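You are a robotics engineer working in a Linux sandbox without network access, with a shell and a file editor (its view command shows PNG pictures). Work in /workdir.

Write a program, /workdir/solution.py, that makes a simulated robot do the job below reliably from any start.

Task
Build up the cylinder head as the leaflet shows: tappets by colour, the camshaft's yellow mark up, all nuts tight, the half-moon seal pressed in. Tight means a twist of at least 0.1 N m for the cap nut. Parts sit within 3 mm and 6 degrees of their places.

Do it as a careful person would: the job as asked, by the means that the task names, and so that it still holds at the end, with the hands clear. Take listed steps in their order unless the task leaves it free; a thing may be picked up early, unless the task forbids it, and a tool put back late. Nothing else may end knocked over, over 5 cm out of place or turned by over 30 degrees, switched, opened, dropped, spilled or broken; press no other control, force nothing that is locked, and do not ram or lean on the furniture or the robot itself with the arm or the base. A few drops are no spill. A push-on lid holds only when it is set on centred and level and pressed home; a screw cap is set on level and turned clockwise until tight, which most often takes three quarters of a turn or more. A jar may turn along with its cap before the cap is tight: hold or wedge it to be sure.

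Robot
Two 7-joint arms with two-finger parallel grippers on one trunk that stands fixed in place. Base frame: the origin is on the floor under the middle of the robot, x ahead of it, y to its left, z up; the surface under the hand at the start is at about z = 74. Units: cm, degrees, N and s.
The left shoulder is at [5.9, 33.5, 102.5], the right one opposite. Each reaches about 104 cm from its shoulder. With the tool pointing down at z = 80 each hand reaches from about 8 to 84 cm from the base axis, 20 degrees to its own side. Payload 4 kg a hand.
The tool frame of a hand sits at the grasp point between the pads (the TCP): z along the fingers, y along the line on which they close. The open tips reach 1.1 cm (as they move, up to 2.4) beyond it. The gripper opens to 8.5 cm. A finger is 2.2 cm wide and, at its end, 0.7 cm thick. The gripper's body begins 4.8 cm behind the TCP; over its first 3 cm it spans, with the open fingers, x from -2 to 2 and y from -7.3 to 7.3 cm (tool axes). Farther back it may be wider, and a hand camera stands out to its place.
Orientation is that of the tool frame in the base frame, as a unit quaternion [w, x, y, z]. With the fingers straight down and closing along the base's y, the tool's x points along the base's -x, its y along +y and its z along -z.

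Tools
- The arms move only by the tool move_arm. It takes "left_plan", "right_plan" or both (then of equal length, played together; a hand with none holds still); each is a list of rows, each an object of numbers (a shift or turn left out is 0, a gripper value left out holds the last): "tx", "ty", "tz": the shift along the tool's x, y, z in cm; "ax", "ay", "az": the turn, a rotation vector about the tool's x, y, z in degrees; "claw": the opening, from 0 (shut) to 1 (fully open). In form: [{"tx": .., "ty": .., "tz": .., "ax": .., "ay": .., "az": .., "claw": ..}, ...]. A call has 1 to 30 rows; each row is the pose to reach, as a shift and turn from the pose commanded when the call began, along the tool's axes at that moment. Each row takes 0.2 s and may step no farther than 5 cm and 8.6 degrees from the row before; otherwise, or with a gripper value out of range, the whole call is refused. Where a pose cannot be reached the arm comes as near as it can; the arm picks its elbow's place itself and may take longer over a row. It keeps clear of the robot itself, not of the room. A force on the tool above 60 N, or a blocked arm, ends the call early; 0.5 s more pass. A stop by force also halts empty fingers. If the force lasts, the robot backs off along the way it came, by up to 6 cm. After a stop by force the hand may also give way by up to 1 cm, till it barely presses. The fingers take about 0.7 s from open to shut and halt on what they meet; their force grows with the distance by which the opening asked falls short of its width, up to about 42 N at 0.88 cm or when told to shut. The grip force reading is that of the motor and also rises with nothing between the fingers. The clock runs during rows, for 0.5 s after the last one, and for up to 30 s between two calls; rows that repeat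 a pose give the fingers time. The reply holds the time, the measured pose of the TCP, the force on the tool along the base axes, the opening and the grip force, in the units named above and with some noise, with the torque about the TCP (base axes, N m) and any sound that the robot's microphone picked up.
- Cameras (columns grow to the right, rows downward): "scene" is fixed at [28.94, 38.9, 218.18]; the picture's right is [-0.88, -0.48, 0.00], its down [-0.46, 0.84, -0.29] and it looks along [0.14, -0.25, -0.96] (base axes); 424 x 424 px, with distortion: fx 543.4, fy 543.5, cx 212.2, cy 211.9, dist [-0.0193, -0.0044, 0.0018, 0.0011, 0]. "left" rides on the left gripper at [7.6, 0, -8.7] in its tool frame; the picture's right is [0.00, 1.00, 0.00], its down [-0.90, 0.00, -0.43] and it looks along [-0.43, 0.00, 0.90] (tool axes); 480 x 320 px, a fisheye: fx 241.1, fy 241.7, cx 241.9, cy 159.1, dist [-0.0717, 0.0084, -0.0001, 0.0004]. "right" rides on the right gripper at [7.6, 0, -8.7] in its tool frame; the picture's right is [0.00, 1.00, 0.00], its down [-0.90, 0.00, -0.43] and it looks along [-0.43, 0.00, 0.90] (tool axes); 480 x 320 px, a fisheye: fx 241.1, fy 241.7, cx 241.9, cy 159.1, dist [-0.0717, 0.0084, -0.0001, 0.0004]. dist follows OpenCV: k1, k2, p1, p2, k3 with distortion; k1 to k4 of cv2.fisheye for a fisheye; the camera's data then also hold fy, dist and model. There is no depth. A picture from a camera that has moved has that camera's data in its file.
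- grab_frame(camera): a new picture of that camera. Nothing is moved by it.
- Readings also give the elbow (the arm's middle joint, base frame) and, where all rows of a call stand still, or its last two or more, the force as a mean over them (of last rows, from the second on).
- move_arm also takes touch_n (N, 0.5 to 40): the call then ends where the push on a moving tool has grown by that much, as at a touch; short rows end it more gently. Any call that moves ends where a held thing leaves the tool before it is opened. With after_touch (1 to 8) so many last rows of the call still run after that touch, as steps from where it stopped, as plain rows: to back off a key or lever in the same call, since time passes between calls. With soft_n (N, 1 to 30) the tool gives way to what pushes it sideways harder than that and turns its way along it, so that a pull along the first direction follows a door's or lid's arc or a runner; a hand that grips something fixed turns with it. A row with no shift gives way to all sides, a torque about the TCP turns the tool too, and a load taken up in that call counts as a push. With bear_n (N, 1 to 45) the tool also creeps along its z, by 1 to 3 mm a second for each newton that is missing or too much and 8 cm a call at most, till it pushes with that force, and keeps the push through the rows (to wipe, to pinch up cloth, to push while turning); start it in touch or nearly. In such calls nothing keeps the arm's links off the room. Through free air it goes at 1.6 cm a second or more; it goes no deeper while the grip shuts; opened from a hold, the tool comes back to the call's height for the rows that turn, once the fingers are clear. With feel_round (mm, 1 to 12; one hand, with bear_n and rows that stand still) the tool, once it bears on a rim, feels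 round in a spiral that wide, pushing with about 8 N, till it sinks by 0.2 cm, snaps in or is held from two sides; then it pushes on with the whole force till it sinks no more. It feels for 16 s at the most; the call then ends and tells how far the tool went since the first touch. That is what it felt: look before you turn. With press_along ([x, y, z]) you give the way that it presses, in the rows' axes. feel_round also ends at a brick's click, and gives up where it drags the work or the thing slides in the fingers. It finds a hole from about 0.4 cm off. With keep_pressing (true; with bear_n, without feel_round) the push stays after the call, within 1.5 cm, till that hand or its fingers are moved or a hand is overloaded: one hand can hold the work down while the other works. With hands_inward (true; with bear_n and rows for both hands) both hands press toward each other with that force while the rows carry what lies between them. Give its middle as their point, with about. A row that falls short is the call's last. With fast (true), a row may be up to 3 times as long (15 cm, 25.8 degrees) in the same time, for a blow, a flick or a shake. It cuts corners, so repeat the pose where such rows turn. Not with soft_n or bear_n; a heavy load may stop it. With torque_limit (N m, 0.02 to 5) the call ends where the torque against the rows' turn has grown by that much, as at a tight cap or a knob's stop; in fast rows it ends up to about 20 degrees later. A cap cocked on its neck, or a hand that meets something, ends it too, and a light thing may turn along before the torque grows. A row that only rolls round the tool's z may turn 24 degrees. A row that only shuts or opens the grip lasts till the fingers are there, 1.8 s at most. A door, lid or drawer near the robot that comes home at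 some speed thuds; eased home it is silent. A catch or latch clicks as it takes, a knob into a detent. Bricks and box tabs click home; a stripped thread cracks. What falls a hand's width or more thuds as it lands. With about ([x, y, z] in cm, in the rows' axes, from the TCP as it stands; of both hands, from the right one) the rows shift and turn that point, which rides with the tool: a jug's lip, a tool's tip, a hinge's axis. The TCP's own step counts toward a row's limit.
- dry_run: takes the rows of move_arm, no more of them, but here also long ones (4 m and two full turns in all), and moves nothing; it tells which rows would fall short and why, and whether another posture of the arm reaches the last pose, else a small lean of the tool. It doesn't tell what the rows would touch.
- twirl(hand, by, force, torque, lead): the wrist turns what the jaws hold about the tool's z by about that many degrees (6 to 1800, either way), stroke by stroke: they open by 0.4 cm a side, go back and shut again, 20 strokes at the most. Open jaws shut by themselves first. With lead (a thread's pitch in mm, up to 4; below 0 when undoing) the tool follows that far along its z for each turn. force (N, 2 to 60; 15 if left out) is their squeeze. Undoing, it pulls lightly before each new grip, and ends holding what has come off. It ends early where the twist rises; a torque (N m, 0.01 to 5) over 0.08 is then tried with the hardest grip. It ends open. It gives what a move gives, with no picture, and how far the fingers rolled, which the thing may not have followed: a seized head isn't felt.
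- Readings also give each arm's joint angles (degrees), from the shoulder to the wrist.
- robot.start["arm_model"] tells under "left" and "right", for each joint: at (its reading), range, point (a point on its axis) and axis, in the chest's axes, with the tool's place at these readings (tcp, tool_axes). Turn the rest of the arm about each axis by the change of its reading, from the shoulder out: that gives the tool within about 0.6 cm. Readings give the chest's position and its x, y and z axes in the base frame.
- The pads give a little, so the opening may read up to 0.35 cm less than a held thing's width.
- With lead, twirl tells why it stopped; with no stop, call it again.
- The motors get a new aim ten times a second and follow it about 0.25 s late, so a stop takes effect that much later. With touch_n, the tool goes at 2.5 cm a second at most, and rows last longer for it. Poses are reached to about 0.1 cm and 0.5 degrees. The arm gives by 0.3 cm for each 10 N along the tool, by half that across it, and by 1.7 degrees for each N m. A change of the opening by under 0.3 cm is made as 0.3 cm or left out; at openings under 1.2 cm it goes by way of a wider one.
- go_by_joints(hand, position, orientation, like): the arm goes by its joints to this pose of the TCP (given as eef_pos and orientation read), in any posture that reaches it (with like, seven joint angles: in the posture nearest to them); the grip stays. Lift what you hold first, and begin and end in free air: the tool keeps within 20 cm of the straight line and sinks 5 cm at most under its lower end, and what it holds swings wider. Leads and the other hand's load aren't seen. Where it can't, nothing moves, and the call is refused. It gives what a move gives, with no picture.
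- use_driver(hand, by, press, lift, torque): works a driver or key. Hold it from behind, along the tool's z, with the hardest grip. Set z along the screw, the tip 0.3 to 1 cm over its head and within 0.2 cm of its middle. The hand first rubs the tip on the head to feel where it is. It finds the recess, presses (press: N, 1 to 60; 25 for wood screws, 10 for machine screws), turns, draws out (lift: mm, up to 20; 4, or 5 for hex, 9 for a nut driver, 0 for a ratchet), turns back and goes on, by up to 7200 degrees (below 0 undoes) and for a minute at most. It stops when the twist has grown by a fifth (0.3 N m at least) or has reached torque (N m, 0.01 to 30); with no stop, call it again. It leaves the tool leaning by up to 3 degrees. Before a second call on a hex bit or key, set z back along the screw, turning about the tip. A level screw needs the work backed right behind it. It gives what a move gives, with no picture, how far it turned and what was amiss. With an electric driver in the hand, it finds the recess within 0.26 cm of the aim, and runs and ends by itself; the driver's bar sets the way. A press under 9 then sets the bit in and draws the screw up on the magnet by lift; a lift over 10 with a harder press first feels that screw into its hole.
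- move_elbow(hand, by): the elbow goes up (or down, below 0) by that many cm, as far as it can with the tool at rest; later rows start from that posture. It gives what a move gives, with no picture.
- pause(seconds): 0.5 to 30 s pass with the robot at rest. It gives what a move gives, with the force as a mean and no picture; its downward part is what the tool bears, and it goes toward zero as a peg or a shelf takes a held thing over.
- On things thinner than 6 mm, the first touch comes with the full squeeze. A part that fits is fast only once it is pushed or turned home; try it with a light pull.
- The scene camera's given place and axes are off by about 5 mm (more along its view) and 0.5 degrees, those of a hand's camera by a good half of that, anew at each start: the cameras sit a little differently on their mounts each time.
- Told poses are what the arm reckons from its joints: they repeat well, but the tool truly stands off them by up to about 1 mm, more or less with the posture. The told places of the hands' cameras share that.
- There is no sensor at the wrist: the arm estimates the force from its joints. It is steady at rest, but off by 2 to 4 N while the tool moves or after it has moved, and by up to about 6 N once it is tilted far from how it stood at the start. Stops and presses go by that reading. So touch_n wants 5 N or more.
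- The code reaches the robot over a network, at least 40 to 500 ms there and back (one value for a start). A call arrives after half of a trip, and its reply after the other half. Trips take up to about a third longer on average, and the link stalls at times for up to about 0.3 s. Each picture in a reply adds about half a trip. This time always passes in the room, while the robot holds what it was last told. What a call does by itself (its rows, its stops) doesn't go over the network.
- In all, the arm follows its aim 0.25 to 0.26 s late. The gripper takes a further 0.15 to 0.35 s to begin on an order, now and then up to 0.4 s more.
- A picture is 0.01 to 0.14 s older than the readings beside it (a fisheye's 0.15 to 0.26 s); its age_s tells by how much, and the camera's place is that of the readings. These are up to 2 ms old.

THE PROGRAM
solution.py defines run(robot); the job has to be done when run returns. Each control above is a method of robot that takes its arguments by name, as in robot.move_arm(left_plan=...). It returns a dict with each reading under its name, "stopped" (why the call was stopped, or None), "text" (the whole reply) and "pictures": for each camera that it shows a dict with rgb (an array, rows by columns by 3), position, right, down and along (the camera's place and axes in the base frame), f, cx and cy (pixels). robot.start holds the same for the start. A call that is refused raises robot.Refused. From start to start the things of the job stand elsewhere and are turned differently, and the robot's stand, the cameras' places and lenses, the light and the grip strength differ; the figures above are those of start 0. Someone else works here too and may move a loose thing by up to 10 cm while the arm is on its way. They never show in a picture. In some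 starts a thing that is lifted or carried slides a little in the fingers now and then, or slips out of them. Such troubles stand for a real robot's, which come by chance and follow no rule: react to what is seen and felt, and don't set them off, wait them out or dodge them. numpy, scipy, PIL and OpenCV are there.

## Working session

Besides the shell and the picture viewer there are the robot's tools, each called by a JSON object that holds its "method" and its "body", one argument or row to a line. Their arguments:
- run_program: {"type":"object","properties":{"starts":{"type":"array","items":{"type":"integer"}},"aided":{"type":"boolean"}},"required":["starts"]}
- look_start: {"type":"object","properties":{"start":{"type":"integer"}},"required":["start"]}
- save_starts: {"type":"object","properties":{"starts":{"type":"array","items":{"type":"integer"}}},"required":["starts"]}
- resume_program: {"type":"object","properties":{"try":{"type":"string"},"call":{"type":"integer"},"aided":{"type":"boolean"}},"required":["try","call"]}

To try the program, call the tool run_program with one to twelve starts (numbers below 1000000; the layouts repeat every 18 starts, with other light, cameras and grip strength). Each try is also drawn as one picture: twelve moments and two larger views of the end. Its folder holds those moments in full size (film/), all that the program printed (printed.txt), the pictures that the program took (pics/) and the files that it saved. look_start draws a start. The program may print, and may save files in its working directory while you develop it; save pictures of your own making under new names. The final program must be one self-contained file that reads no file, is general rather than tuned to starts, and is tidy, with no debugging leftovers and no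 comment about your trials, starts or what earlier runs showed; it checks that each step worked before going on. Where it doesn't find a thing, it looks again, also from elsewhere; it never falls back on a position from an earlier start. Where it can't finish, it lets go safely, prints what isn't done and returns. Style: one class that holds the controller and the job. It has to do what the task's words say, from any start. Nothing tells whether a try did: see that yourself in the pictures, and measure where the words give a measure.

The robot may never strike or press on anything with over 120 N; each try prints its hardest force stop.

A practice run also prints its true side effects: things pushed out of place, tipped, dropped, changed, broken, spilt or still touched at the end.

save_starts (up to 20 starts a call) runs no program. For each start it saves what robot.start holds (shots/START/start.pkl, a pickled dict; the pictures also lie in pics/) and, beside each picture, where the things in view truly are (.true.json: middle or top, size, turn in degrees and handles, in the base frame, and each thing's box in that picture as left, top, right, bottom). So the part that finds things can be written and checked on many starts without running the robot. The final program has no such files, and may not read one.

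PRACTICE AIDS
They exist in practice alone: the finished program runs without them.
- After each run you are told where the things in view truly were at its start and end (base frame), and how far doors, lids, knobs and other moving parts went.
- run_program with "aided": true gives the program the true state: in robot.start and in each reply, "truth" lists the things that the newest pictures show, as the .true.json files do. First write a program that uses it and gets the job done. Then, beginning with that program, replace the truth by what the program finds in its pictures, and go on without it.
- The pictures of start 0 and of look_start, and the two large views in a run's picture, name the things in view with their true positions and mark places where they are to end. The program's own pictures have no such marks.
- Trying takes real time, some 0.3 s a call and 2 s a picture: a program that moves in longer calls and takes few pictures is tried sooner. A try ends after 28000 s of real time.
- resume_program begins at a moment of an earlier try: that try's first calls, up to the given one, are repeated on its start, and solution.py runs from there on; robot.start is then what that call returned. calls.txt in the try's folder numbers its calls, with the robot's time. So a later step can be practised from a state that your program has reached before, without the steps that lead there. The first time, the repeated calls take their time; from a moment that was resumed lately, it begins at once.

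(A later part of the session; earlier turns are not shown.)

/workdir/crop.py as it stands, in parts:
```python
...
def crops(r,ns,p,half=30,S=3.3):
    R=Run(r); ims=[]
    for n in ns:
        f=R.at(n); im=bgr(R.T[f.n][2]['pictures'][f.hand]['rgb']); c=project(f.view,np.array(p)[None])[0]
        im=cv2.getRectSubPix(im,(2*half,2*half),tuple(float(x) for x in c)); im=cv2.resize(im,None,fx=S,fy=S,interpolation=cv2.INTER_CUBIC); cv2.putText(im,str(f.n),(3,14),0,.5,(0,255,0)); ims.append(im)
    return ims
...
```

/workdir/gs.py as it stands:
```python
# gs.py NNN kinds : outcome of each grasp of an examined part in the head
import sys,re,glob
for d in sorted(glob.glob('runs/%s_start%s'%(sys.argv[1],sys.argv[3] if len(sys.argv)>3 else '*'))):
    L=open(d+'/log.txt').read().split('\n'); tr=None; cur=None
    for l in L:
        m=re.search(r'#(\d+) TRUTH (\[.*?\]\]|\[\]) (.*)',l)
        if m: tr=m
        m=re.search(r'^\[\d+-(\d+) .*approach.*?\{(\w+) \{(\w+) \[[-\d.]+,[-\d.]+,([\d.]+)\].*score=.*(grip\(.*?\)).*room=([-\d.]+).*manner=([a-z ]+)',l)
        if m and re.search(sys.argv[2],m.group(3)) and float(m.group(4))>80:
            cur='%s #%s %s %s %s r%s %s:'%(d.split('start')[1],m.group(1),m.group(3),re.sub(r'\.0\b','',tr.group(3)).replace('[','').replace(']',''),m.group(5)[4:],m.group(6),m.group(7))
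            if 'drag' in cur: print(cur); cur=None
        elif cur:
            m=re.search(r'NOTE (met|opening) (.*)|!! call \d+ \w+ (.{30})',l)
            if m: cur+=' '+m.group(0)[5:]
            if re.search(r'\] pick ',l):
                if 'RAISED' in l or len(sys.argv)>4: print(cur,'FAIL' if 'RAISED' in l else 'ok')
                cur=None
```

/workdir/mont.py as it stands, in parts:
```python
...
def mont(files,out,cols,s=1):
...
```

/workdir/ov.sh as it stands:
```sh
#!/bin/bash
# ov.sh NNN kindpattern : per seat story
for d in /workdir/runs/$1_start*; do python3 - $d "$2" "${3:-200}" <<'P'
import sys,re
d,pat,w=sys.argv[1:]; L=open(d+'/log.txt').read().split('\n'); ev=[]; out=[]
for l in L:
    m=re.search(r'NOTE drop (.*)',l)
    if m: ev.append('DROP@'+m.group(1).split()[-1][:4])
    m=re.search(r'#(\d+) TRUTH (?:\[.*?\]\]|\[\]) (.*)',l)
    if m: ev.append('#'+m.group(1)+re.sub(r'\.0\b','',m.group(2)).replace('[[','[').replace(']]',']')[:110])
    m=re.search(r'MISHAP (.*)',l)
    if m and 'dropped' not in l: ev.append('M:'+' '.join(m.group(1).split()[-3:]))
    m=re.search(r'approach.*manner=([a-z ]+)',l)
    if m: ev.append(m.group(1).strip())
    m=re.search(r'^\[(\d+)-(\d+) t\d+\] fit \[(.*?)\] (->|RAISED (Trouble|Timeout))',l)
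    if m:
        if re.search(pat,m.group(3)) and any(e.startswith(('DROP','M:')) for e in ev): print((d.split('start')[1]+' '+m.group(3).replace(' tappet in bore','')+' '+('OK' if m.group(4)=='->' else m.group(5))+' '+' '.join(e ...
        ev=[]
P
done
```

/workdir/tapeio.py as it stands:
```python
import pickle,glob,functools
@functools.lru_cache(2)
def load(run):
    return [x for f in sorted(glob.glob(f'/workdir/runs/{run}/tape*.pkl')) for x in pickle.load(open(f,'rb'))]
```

```bash
cd /workdir; ./ov.sh 025 tappet 160 | head -90
```

```text
4 red 1 OK direct DROP@84.8 #118[-11.7,0.2,82.5],46,50,0,0.4] cramped #153[-21.2,-2.7,75.4],-33,90,0,0.32] indirect #192[-25.7,-11.1,75.3],21,0,0,0.59] direct
4 red 3 OK direct DROP@93.2 #275[-3.5,3.1,83.1],-126,90,0,0.32] cramped #311[-22.8,-0.7,75.4],-37,90,0,0.33] indirect #349[-26.5,-3.2,75.3],-23,0,0,0.57] direct
6 red 1 OK direct M:of the fingers #113[33.1,-3.8,76.5],-109,71,0,0.34] indirect #149[27.3,-17.1,75.3],-8,0,0,0.56] direct
6 blue 2 OK direct M:of the fingers #216[-6.3,-0.1,81.3],-76,0,0,0.4]
8 blue 4 OK direct M:of the fingers #111[25.2,11.5,75.3],-12,0,0,0.54] direct
8 red 1 OK direct M:in the fingers M:of the fingers #221[2.6,11.8,75.4],145,90,0,0.37] #242[2.6,11.9,75.4],142,90,0,0.36] cramped #278[14.4,14.3,75.4],178,90,0,
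8 red 3 OK indirect M:of the fingers #421[37.9,-13.5,75.3],-10,0,0,0.58] direct
9 red 1 OK indirect direct M:under the fingers #124[36.8,-8.8,75.3],1,0,0,0.5] #143[36.8,-8.7,75.3],-1,0,0,0.59] indirect direct
9 red 3 OK indirect direct M:of the fingers #264[30,-12.4,75.3],-7,0,0,0.59] direct M:of the fingers #297[29.8,-12.4,75.3],17,0,0,0.58] direct DROP@93.3 #331[-2
```

```bash
cd /workdir; cat cl.sh; ./cl.sh 025_start6 905 930 | cut -c1-330; cat tp.py; timeout 300 python3 tp.py 025_start6 912 924 | cut -c1-260
```

```text
#!/bin/bash
# cl.sh run fromcall tocall [width] : log lines by call number
python3 - "$@" <<'P'
import sys,re
run,a,b=sys.argv[1],int(sys.argv[2]),int(sys.argv[3]); w=int(sys.argv[4]) if len(sys.argv)>4 else 220
for l in open(f'/workdir/runs/{run}/log.txt'):
    m=re.match(r'\s*(?:#|\[\d+-|!! call |\.\. call )(\d+)',l)
    if m and a<=int(m[1])<=b and ' dots ' not in l:
        l=re.sub(r'(yaw|roll|pitch)=(-?\d+)\.?\d*',lambda m:m[1][0]+m[2],l.strip()).replace('score=','s'); print(l[:w])
P
#914 made out [49.82,-10.35,82.7] 6 [{nut [49.91,-10.34,82.7] y172 r90 s0.38},{nut [49.71,-11.72,82.7] y-8 r90 s0.33},{nut [49.74,-10.99,83.2] y49 s0.26}]
#914 made out [49.82,-10.35,82.7] 6 [{nut [49.91,-10.34,82.7] y172 r90 s0.38},{nut [49.71,-11.72,82.7] y-8 r90 s0.33},{nut [49.7,-10.95,83.2] y-70 s0.25}]
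#914 TRUTH [[[-2.2,3.6,82.6],176.0,93],[[-2.4,-3.0,82.6],-6.0,96]] [[-2.3,-3.0,82.7],172,90,0,0.38]
[914-914 t1757] approach [nut 1] -> {right {nut [49.91,-10.34,82.7] y172 r90 s0.38} grip(179,w0.0,c0.16) room=0.49 cost=0.25 s0.24 stroke=[0.13,-1.39,0.0] manner=drag}
# tp.py run a b : compact tape listing
import sys,pickle,numpy as np
from tapeio import load; T=load(sys.argv[1]); h=None
for n in range(int(sys.argv[2]),min(int(sys.argv[3])+1,len(T))):
    nm,k,o=T[n]
    if nm=='grab_frame': print(n,'grab'); continue
    if nm=='move_arm': h='left' if 'left_plan' in k else 'right'
    h=k.get('hand',h) or (sys.argv[4] if len(sys.argv)>4 else 'left')
    opt={a:b for a,b in k.items() if not a.endswith('plan') and a!='hand'}
    rows=k.get(h+'_plan'); last=[round(rows[-1][a],2) for a in('tx','ty','tz')] if rows else ''
    print(n,nm[:5],h[0],len(rows or []),last,opt,'t',o['t'],o[h+'_eef_pos'],'F',o[h+'_force'],'T',o[h+'_ft_torque'],'op',o[h+'_opening'],(o['stopped'] or '')[:60],o.get('heard') or '')
912 pause l 0  {'seconds': 0.6} t 1726.1 [37.98, 61.85, 102.94] F [2.9, -3.8, -1.1] T [0.49, 0.9, 0.17] op 3.76  
913 grab
914 move_ r 4 [-3.15, -0.06, -2.96] {'fast': True} t 1757.0 [49.51, -11.54, 97.03] F [2.0, 0.6, 0.2] T [-0.16, 0.2, -0.13] op 8.52  
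915 move_ r 1 [0.0, 0.0, 0.0] {} t 1758.6 [49.51, -11.55, 97.01] F [2.2, -0.2, 0.6] T [-0.05, 0.23, -0.06] op 0.0  
916 move_ r 5 [-0.03, 0.02, 8.99] {} t 1760.2 [49.54, -11.53, 88.07] F [1.7, -1.2, 0.1] T [0.24, 0.29, 0.04] op 0.0  
917 move_ r 11 [0.02, 0.06, 2.65] {'touch_n': 6.0} t 1763.2 [49.49, -11.54, 85.82] F [1.0, -1.3, 1.3] T [0.31, 0.06, -0.05] op 0.0 stopped in row 11 (right hand): the force on the tool change 
918 move_ r 11 [1.4, -0.07, 0.01] {'bear_n': 5} t 1766.0 [49.61, -12.79, 85.79] F [-1.0, 1.1, 4.9] T [0.12, 0.1, 0.19] op 0.0  
919 move_ r 6 [0.0, -0.0, -11.0] {} t 1767.8 [49.54, -12.97, 96.6] F [0.5, -0.4, -1.4] T [0.32, -0.07, 0.03] op 0.0  
920 move_ r 10 [-2.3, 1.82, 0.95] {'fast': True} t 1770.6 [47.67, -10.74, 95.57] F [2.2, 0.1, -0.4] T [0.16, 0.22, -0.21] op 8.48  
921 move_ r 10 [0.61, -2.17, 1.81] {'fast': True} t 1773.3 [46.3, -9.18, 93.53] F [0.3, 0.4, -0.2] T [-0.19, 0.09, -0.18] op 8.48  
922 move_ r 0  {'by': 20} t 1775.2 [46.3, -9.2, 93.58] F [1.6, 0.5, 0.0] T [-0.14, 0.1, -0.06] op 8.48  
923 pause r 0  {'seconds': 0.6} t 1776.5 [46.3, -9.2, 93.57] F [1.7, 0.4, 0.0] T [-0.13, 0.11, -0.04] op 8.48  
924 grab
```

```bash
cd /workdir; cat x_drag.py; cat dev.py; cat t17.py; cat build.sh
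```

```text
def main(j):
    j.survey()
    k = int(abs(j.robot.start['left_eef_pos'][0]) * 100) % 1000
    N = {'red': 'exhaust tappet', 'blue': 'inlet tappet', 'cap': 'bearing cap', 'nut': 'cap nut', 'seal': 'half-moon seal'}
    def tr(hand, kind, p):
        j.look(hand)
        c = [t for t in PX.log[-1][2].get('truth', []) if t['name'] == N[kind] and flat_distance(t['centre'], p) < 6]
        if not c: note('NOTE truth none'); return None
        t = min(c, key=lambda t: flat_distance(t['centre'], p))
        note('NOTE truth', kind, np.array(head_coordinates(j.head, t['centre'])), t['centre'][2], t['yaw'], t['tilt']); return t
    for kind, u, v, ways in (('nut', -5.5, -3.7, (90, 270, 90)), ('seal', -12.6, -2, (0, 180, 90)), ('nut', 13, -3.5, (0, 180, 0))):
        z = FLOOR_Z + SIZE[kind][2]
        seat = Record(kind=kind, name=kind, u=u + 1.1 * (u == -5.5), v=v, entry=z + .3, rest=z, z=z, done=False, trouble=None)
        j.fitting_axes = lambda seat: tool_axes(j.head.yaw + (0 if seat.kind == 'nut' else -90 if j.held.hand == 'right' else 90))
        if u == 13: seat.u = 12.5; ways = (90, 270, 90)
        try:
            j.bring(seat); hand = j.held.hand; p = j.held_part().point; j.let_go(.5, 5)
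            for way, force in zip(ways, (3, 6, 0) if u != 13 else (0, 10, 3)):
                t = tr(hand, kind, p)
                if t is None: break
                p = np.array(t['centre']); axes = j.pose(hand)[1]
                j.move(hand, at_height(p, z + tip_reach(0) + 1.5), axes, opening=0); j.set_jaws(hand, 0)
                j.feel(hand, at_height(p, z + tip_reach(0) - .6), axes, .2, 5.)
                a = j.pose(hand); note('NOTE touch', a[0][2] - z - tip_reach(0), j.reading[hand + '_force'], 'way', way, 'force', force)
                end = a[0] + 1.6 * unit(j.head.yaw + way)
                if force: j.play(hand, [a] * 3 + line(a, (end, axes), .2), bear_n=force)
                else: a = (a[0] - .15 * UP, a[1]); j.play(hand, [a] * 2 + line(a, (end - .15 * UP, axes), .2))
                note('NOTE dragged', j.pose(hand)[0] - a[0], j.reading[hand + '_force'], j.reading['stopped'])
                j.draw_back(hand, 4.)
            tr(hand, kind, p)
        except Mishap as e:
            note('MISHAP', e); j.recover()


# ======== dev only
import pickle, time, os, functools, traceback
LOG = None; SHOW = 3; GATE = False; BUDGET = 6000
def log(*a): print(*a, file=LOG, flush=True)
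def note(*a): log('      #%d' % len(PX.log), *[fmt(x) for x in a])
class Proxy:
    def __init__(s, robot, tape=None, upto=None):
        s.r = robot; s.log = []; s.tape = tape; s.upto = upto; s.t0 = time.time()
        s.start = tape[0] if tape else robot.start
        s.log.append(dict(s.start)); s.Refused = getattr(robot, 'Refused', RuntimeError); s.t = 0
    def __getattr__(s, name):
        def call(**kw):
            n = len(s.log)
            if s.tape and n <= s.upto:
                if n >= len(s.tape): raise EOFError('tape end')
                nm, k, out = s.tape[n]
                if nm != name: raise EOFError('tape diverged at %d: %s vs %s' % (n, nm, name))
            else:
                if time.time() - s.t0 > BUDGET: raise TimeoutError('budget')
                out = getattr(s.r, name)(**kw)
                out = {k: ({c: dict(p) for c, p in v.items()} if k == 'pictures' else v) for k, v in out.items()}
            s.log.append((name, kw, out)); s.t = out.get('t', s.t)
            st = out.get('stopped') or ''
            if (st and 'as much as was asked' not in st) or out.get('heard'): log('   !! call', n, name, st[:200], '| heard', out.get('heard'))
            extra = [l for l in out.get('text', '').split('\n') if l and not l.startswith(('left', 'right', 'chest', 't:', 'stopped', 'heard'))]
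            if extra and name not in ('grab_frame', 'move_elbow'): log('   .. call', n, name, [e[:200] for e in extra])
            return out
        return call
    def dump(s):
        for k in range(0, len(s.log), 150): pickle.dump(s.log[k:k + 150], open('tape%02d.pkl' % (k // 150), 'wb'))
def load_tape(run):
    import glob
    return [x for f in sorted(glob.glob(f'/workdir/runs/{run}/tape*.pkl')) for x in pickle.load(open(f, 'rb'))]
def fmt(x):
    if isinstance(x, np.ndarray): return str(np.round(x.astype(float), 2).tolist()).replace(', ', ',') if x.size <= 6 else 'arr'
    if isinstance(x, (float, np.floating)): return round(float(x), 2)
    if isinstance(x, Record):
        d = vars(x)
        if 'rgb' in d: return 'view'
        if 'entry' in d: return x.name
        if 'release' in d: return 'grip(%d,w%.1f,c%.2f)%s' % (bearing(x.axes[:, 0]), x.width, x.cost, '>%d'%x.release if x.release else '')
        return '{' + ' '.join('%s' % fmt(v) if k in ('kind', 'point', 'hand', 'part', 'grip') else '%s=%s' % (k, fmt(v)) for k, v in d.items() if k not in ('points', 'axes', 'failed', 'examined') and not (k in ('pitch', 'roll') and 'kind' in d and v == 0)) + '}'
    if isinstance(x, (list, tuple)): return '[' + ','.join(str(fmt(v)) for v in x) + ']' if len(x) <= 7 else 'list%d' % len(x)
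    return x
PX = None
def traced(f, name, skip, args=True):
    @functools.wraps(f)
    def g(*a, **k):
        n = len(PX.log)
        try: r = f(*a, **k)
        except Exception as e:
            log('[%d-%d t%d] %s %s RAISED %r' % (n, len(PX.log) - 1, PX.t, name, fmt(a[skip:]), e)); raise
        log(('[%d-%d t%d] %s %s -> %s' % (n, len(PX.log) - 1, PX.t, name, fmt(a[skip:]) if args else '', fmt(r)))[:330]); return r
    return g
def trace(methods, funcs=''):
    for m in methods.split(): setattr(HeadBuilder, m, traced(getattr(HeadBuilder, m), m, 1))
    for m in funcs.split(): globals()[m] = traced(globals()[m], m, 9)
def dev_run(robot, tape=None, upto=None, main=None):
    global PX, LOG
    LOG = open('log.txt', 'w')
    PX = Proxy(robot, tape, upto)
    trace('approach pick choose_spot fit examine_shaft', 'fit_mount')
    old = HeadBuilder.list_parts
    def lp(s, v, k):
        old(s, v, k); log('parts', ' '.join(fmt(p) for p in s.loose)); log('hints', ' '.join(fmt(p) for p in s.hints))
    HeadBuilder.list_parts = lp
    j = HeadBuilder(PX)
    try: (main or HeadBuilder.build)(j)
    except Exception: log(traceback.format_exc()); print(traceback.format_exc()[-60:])
    finally:
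        PX.dump(); log('real', time.time() - PX.t0, 'sim', PX.t)
from ev import *
from cd import capcases
name,j,B,A,new=next(capcases()); j.stuck=[]
def P(kind,u,v,z,yaw,roll,pitch=0):
    p=new_part(kind,np.zeros(3),yaw+j.head.yaw,roll,pitch); p.point=on_head(j.head,u,v,z)-middle_of(p); p.examined=True; return p
def show(p,seat):
    j.loose=[p]; j.stuck=[]; t=time.time()
    try:
        g=j.choose_grasp(seat,[p]); pt,ax=grip_pose(p,g.grip)
        print(p.kind,uv(j,middle_of(p)),round(p.roll),round(p.pitch),g.manner,'w%.1f skew%d slant%d tipz%.1f room%.2f cost%.2f %.0fs'%(g.grip.width,skew(p.kind,g.grip.axes[:,1]),np.degrees(np.arccos(min(1,-ax[2,2]))),(pt+ax[:,2]*tip_reach(g.grip.width))[2],g.room,g.cost,time.time()-t))
    except Trouble as e: print(p.kind,uv(j,middle_of(p)),e,'%.0fs'%(time.time()-t))
if __name__=='__main__':
    j.steps[1][0].done=False
    for a in (('blue',-6.3,.3,82.5,74,25),('red',-11.4,-.3,82.5,-98,34),('blue',2.8,.3,82.5,-64,143),('red',-11.5,-.2,82.5,-52,29),('red',-11.5,-.2,82.5,0,39),('red',-2.5,.4,82.5,94,45),('red',-12.4,-3.3,83.1,171,90),('red',-6.2,0,81.4,171,0)): show(P(*a),j.steps[0][0])
    for name,j,B,A,new in capcases():
        if new and new[-1]['centre'][2]>80 and name not in('22:2','22:3','27:2','31:2','47:1','47:2'):
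            f='/tmp/cap'+name
            if not os.path.exists(f): pickle.dump(j.make_out([changed(a,novelty=novelty(a,b)) for a,b in zip(A,B)],'cap',np.array(new[-1]['centre']),3),open(f,'wb'))
            show(pickle.load(open(f,'rb')),j.steps[2][0])
#!/bin/bash
# build.sh TWIRL [tape upto]     (MAIN=file.py : dev experiment defining main(j))
cd /workdir
cat p1_geom.py p2_vision.py p2b_parts.py p2c_shaft.py p2d_bench.py p2e_search.py p2f_shape.py p3_robot.py p4_work.py dev.py $MAIN > solution.py
echo "TWIRL = ${1:-1200}" >> solution.py
M=None; [ -n "$MAIN" ] && M=main
if [ -n "$2" ]; then echo "def run(robot): dev_run(robot, load_tape('$2'), $3, main=$M)" >> solution.py
else echo "def run(robot): dev_run(robot, main=$M)" >> solution.py; fi
python3 -c "import ast;ast.parse(open('solution.py').read())"
```

```bash
cd /workdir; sed -n 1,75p p2e_search.py; cat st.py; cat ed.py; timeout 600 python3 gs.py 025 'nut|seal|red|blue|cap' '*' all 2>&1 | grep -v FAIL | cut -c1-120
```

```text
# ---------------------------------------------------------------- parts that have been dropped or moved

# Scores of a wire frame from which a part may be there, and from which it surely is.
FAINT, PLAIN = .2, .235


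def arc(radius, count, start=0., end=360., middle=0.):
    return [middle * unit(0) + radius * unit(a) for a in np.linspace(start, end, count, endpoint=abs(end - start) < 360)]


def prism(corners, low, high, solid=True):
    """A prism's edges in short pieces: middle, extent and the normals of the two faces. Without `solid`, a hole's rims."""
    corners = np.array(corners, float)
    sides = np.roll(corners, -1, axis=0) - corners
    normals = np.cross(sides, UP) / np.linalg.norm(sides, axis=1, keepdims=True)
    edges = [(corner + z * UP, side, normal if solid else face, face)
             for corner, side, normal in zip(corners, sides, normals) for z, face in ((low, -UP), (high, UP))]
    if solid:
        edges += [(corner + low * UP, (high - low) * UP, a, b) for corner, a, b in zip(corners, normals, np.roll(normals, 1, axis=0))]
    pieces = []
    for start, extent, a, b in edges:
        count = int(np.linalg.norm(extent) / 1.1) + 1
        pieces += [(start + (k + .5) / count * extent, extent / count, a, b) for k in range(count)]
    return np.array(pieces)


def wire_frame(kind):
    """A small part's edges about its middle, and patches that show its colour or bare steel: the place of each, and its normal if any."""
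    length, width, height = np.array(SIZE[kind]) / 2
    upright = turn([90, 0, 0]).T
    patches, bare = [(.45 * unit(a), np.zeros(3)) for a in range(0, 360, 90)], []
    if kind == "cap":
        side = [(length, 0, 0), (length, 2 * height, 0), (-length, 2 * height, 0), (-length, 0, 0)] + arc(SHAFT_RADIUS, 7, 180, 0)
        edges = [prism(np.array(side) - [0, height, 0], -width, width) @ upright]
        edges += [prism(arc(HOLE_RADIUS[kind], 6, middle=x), -height, height, False) for x in (-STUD_V, STUD_V)]
        faces = (height * UP, -height * UP, width * unit(90), width * unit(270))
        edges += [[(x * unit(0) + face + k * np.cross(unit(0), face), np.cross(unit(0), face), face, face)
                   for x, face, k in product((-CAP_SEAM, CAP_SEAM), faces, (-.5, .5))]]
        body = product((-3.3, -2.4, -1.5, -.5, .5, 1.5, 2.4, 3.3), (-.6, .6), (-.7, .7))
        patches, bare = [], [((x, y, z), np.zeros(3)) for x, y, z in body if abs(x) > SHAFT_RADIUS or z > 0]
    elif kind == "seal":
        edges = [prism(np.array(arc(length, 9, 180, 360)) + [0, height, 0], -width, width) @ upright]
    elif kind == "nut":
        body, flange = prism(arc(.8, 6), .2 - height, height), prism(arc(length, 12), -height, .2 - height)
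        edges = [body[body[:, 3, 2] > -.5], flange[flange[:, 3, 2] < .5], prism(arc(HOLE_RADIUS[kind], 6), -height, height, False)]
    else:
        edges = [prism(arc(length + .02, 14), -height, height), prism(arc(DISC_RADIUS[kind] + .04, 8), -height, height, False)[1::2]]
        patches, bare = ([(.6 * unit(a) + height * face, face) for a in range(0, 360, 60)] for face in (UP, -UP))
    edges = np.concatenate(edges)
    lengthwise = np.abs(edges[:, 1, 0]) > .7
    return Record(kind=kind, edges=edges, weights=np.where(lengthwise & (kind == "cap"), .3, 1.).astype(np.float32),
                  patches=np.array(patches + bare), bare=np.arange(len(patches + bare)) >= len(patches))


def outline(part):
    """A small part's middle and points just inside its edges."""
    return middle_of(part) + np.vstack([np.zeros(3), .85 * wire_frame(part.kind).edges[:, 0]]) @ part_axes(part).T


def novelty(view, earlier):
    """A weight for each pixel: high where its surroundings differ from an earlier view from nearly the same place, else zero."""
    ways = rays(view, np.dstack(np.indices(view.rgb.shape[:2])[::-1]))
    before = sample(earlier, view.place + ways * (view.place[2] - RIM_Z) / np.maximum(-ways[..., 2:], .2))
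    now, then = (np.array(np.gradient(gaussian_filter(np.log(strength(rgb, "light").clip(0) + 25), .7))) for rgb in (view.rgb, before))
    change, total = (gaussian_filter(squares.sum(0), 1.) for squares in ((now - then) ** 2, now ** 2 + then ** 2))
    return 1.3 * np.clip(2.5 * change / (total + .0004) - .35, 0, 1)


def novelty_at(view, places):
    if not hasattr(view, "novelty"):
        return np.zeros(len(places))
    return map_coordinates(gaussian_filter(view.novelty, 3.), project(view, places).T[::-1], order=0)

# st.py run n [n...] : replay a run with its own program and store the builder's state before call n ; load(run,n) gives it with the current build
import sys,os,pickle
def load(run,n):
    g={}; exec(open('/workdir/solution.py').read(),g); g['LOG']=sys.stdout; g['PX']=g['Record'](log=[],t=0)
    j=object.__new__(g['HeadBuilder']); vars(j).update(pickle.load(open(f'/workdir/states/{run}_{n}.pkl','rb'))); return j,g
if __name__=='__main__':
    RUN=sys.argv[1]; NS=[int(a) for a in sys.argv[2:]]
    os.makedirs('/tmp/rp',exist_ok=True); os.chdir('/tmp/rp'); exec(open(f'/workdir/runs/{RUN}/solution.py').read())
    LOG=open('log.txt','w')
    class R: Refused=RuntimeError
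    class P2(Proxy):
        def __getattr__(s,name):
            if len(s.log) in NS:
                pickle.dump({k:v for k,v in vars(j).items() if k!='robot'},open(f'/workdir/states/{RUN}_{len(s.log)}.pkl','wb'))
                if len(s.log)==max(NS): os._exit(0)
            return Proxy.__getattr__(s,name)
    PX=P2(R(),load_tape(RUN),10**9); j=HeadBuilder(PX); j.survey(); j.assemble()
class Ed:
    def __init__(s,p): s.p=p; s.s=open(p).read()
    def sub(s,a,b,new):
        i=s.s.index(a); j=s.s.index(b,i) if b else len(s.s); s.s=s.s[:i]+new+s.s[j:]; return s.save()
    def rep(s,a,b):
        assert a in s.s,a
        s.s=s.s.replace(a,b); return s.save()
    def save(s): open(s.p,'w').write(s.s); return s
1 #442 nut -8.7,-2.5,87.6,-95,0,0,0.42 (119,w1.5,c0.00) r0.75 direct: ok
1 #567 nut 8.8,-2.5,87.6,-12,0,0,0.4 (0,w1.5,c0.00) r0.79 direct: ok
1 #635 nut 8.8,2.5,87.6,-100,0,0,0.45 (119,w1.5,c0.00) r0.85 direct: ok
1 #718 seal -15.8,0,84,-178,0,-18,0.44 (118,w4.3,c0.93) r0.33 cramped: ok
1 #952 seal -15.5,0.6,83.5,13,0,26,0.38 (-58,w4.2,c1.10) r0.47 cramped: ok
1 #1006 seal -15.5,0.6,83.4,13,0,24,0.38 (-58,w4.2,c1.10) r0.43 cramped: ok
1 #1059 seal -15.6,0.4,83.4,8,0,21,0.39 (-46,w4.1,c0.86) r0.2 cramped: ok
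13 #476 nut -12.4,-4,82.7,10,90,0,0.41 (-170,w1.7,c0.04) r0.27 cramped: ok
13 #608 nut -0,-2.4,87.6,145,0,0,0.41 (-59,w1.5,c0.00) r0.87 direct: ok
13 #681 nut 8.8,-2.5,87.7,164,0,0,0.37 (180,w1.5,c0.00) r0.85 direct: ok
13 #753 seal -15.7,0.1,83.3,174,0,0,0.4 (-120,w4.2,c0.87) r0.16 cramped: ok
13 #824 seal -16.1,0,84.2,152,-110,0,0.35 (-180,w2.2,c0.47) r0.54 cramped: ok
14 #576 nut -8.8,-2.5,87.7,143,0,0,0.45 (-120,w1.5,c0.00) r0.84 direct: ok
14 #622 nut -11.3,4.4,82.7,-87,90,0,0.45 (179,w0.0,c0.33) r0.06 drag:
14 #1311 nut -0,-2.5,87.7,-150,0,0,0.45 (180,w1.5,c0.00) r0.79 direct: ok
14 #1476 nut 11.4,-2.4,82.7,145,90,0,0.32 (160,w1.7,c0.27) r-0.1 by feel: ok
14 #1656 nut 8.8,2.5,87.6,88,0,0,0.43 (-59,w1.5,c0.00) r0.79 direct: ok
2 #885 nut 0.1,2.6,87.6,93,0,0,0.38 (-59,w1.5,c0.10) r0.74 indirect: ok
2 #1074 nut 4.4,-2.7,82.7,-31,90,0,0.42 (20,w2.0,c0.88) r0.18 cramped: ok
2 #1762 seal -16,0.1,84.1,11,0,-20,0.45 (0,w1.9,c0.22) r0.39 cramped: ok
4 #119 red -11.7,0.2,82.5,46,50,0,0.4 (32,w3.9,c0.67) r0.39 cramped: ok
4 #275 red -3.5,3.1,83.1,-126,90,0,0.32 (170,w2.9,c0.15) r0.37 cramped: ok
4 #698 cap 8.9,-0.1,85.3,6,-90,0,0.24 (-90,w7.6,c0.10) r0.79 indirect: ok
6 #524 nut -1.2,4.7,82.5,8,180,0,0.32 (100,w0.0,c0.41) r0.09 drag:
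6 #552 nut -2.2,4.3,82.7,159,90,0,0.37 (0,w0.0,c0.08) r0.13 drag:
6 #914 nut -2.3,-3,82.7,172,90,0,0.38 (179,w0.0,c0.16) r0.49 drag:
6 #1009 nut -2.5,-2.9,82.7,172,90,0,0.39 (0,w0.0,c0.16) r0.52 drag:
6 #1131 nut -2.5,-2.9,82.7,171,90,0,0.37 (-180,w0.0,c0.00) r0.15 drag:
6 #1223 nut -2.5,-2.9,82.7,171,90,0,0.39 (0,w0.0,c0.00) r0.15 drag:
8 #654 nut 4.5,1.7,82.7,-142,90,0,0.38 (180,w0.0,c0.41) r0.32 drag:
8 #679 nut 4.5,1.7,82.7,-140,90,0,0.39 (180,w0.0,c0.41) r0.19 drag:
8 #816 nut 4.8,2,82.7,39,90,0,0.38 (0,w0.0,c0.33) r0.51 drag:
8 #895 nut 5,1.8,82.7,-144,90,0,0.39 (-157,w2.3,c1.05) r-0.18 by feel: ok
8 #1022 nut 8.8,-2.5,87.7,2,0,0,0.4 (0,w1.5,c0.00) r0.83 direct: ok
8 #1068 nut 9.1,2.6,88.2,174,31,0,0.39 (180,w1.5,c0.00) r0.83 indirect: ok
8 #1340 seal -15.1,0.1,83.8,13,-47,0,0.5 (-90,w4.0,c0.17) r0.53 cramped: ok
9 #331 red -2.5,0.4,82.6,-92,130,0,0.29 (0,w4.0,c0.81) r0.26 cramped: ok
9 #630 cap -1.7,-0.6,85.9,-9,39,22,0.37 (89,w7.4,c0.30) r0.34 indirect: ok
9 #726 cap 9.2,-0.4,86.5,126,-130,-12,0.34 (90,w7.6,c1.54) r1.16 indirect: ok
9 #833 cap 8.8,0.1,85.5,168,90,-9,0.25 (-90,w7.6,c0.31) r0.34 indirect: ok
```

```bash
cd /workdir; cat mp.py; cat crop.py; timeout 300 python3 tp.py 025_start6 888 913 | grep grab | tr '\n' ' '; (OMP_NUM_THREADS=1 timeout 1500 python3 st.py 025_start6 914 > /tmp/st6.txt 2>&1 &)
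```

```text
# mp.py cols scale crop run:n run:n ...
import sys,pickle,cv2,numpy as np,functools
from mont import mont
from tapeio import load
ims=[]; crop={'all':(0,320,0,480),'mid':(110,290,140,344),'wide':(40,300,90,394),'tight':(160,270,180,304),'up':(60,260,130,354)}[sys.argv[3]]
for a in sys.argv[4:]:
    if ':' in a: r,a=a.split(':'); r=r.replace('s','_start')
    T=load(r); n=min(int(a),len(T)-1)
    while T[n][0]!='grab_frame': n-=1
    im=np.ascontiguousarray(T[n][2]['pictures'][T[n][1]['camera']]['rgb'][crop[0]:crop[1],crop[2]:crop[3],::-1]); s=float(sys.argv[2])
    im=cv2.resize(im,None,fx=s,fy=s,interpolation=cv2.INTER_CUBIC); cv2.putText(im,r[-2:]+':'+str(n),(3,14),0,.5,(0,255,0)); ims.append(im)
mont(ims,'v/m.png',int(sys.argv[1]),1)
from lib import *
import sys
def crops(r,ns,p,half=30,S=3.3):
    R=Run(r); ims=[]
    for n in ns:
        f=R.at(n); im=bgr(R.T[f.n][2]['pictures'][f.hand]['rgb']); c=project(f.view,np.array(p)[None])[0]
        im=cv2.getRectSubPix(im,(2*half,2*half),tuple(float(x) for x in c)); im=cv2.resize(im,None,fx=S,fy=S,interpolation=cv2.INTER_CUBIC); cv2.putText(im,str(f.n),(3,14),0,.5,(0,255,0)); ims.append(im)
    return ims
if __name__=='__main__':
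    mont(crops('017_start17',range(140,158,3),(41.4,-23.6,75.4))+crops('017_start15',(304,309,312,315,318,324),(51.1,21.2,86),60,1.65),'v/m.png',6,1)
888 grab 891 grab 894 grab 898 grab 901 grab 904 grab 907 grab 910 grab 913 grab 
```

```bash
cd /workdir; python3 - <<'P'
from crop import *
mont(crops('025_start6',(898,901,904,907,910,913),(52.5,-10.8,83),70,2.6),'v/m.png',3,1)
P
```

```text
(no output)
```

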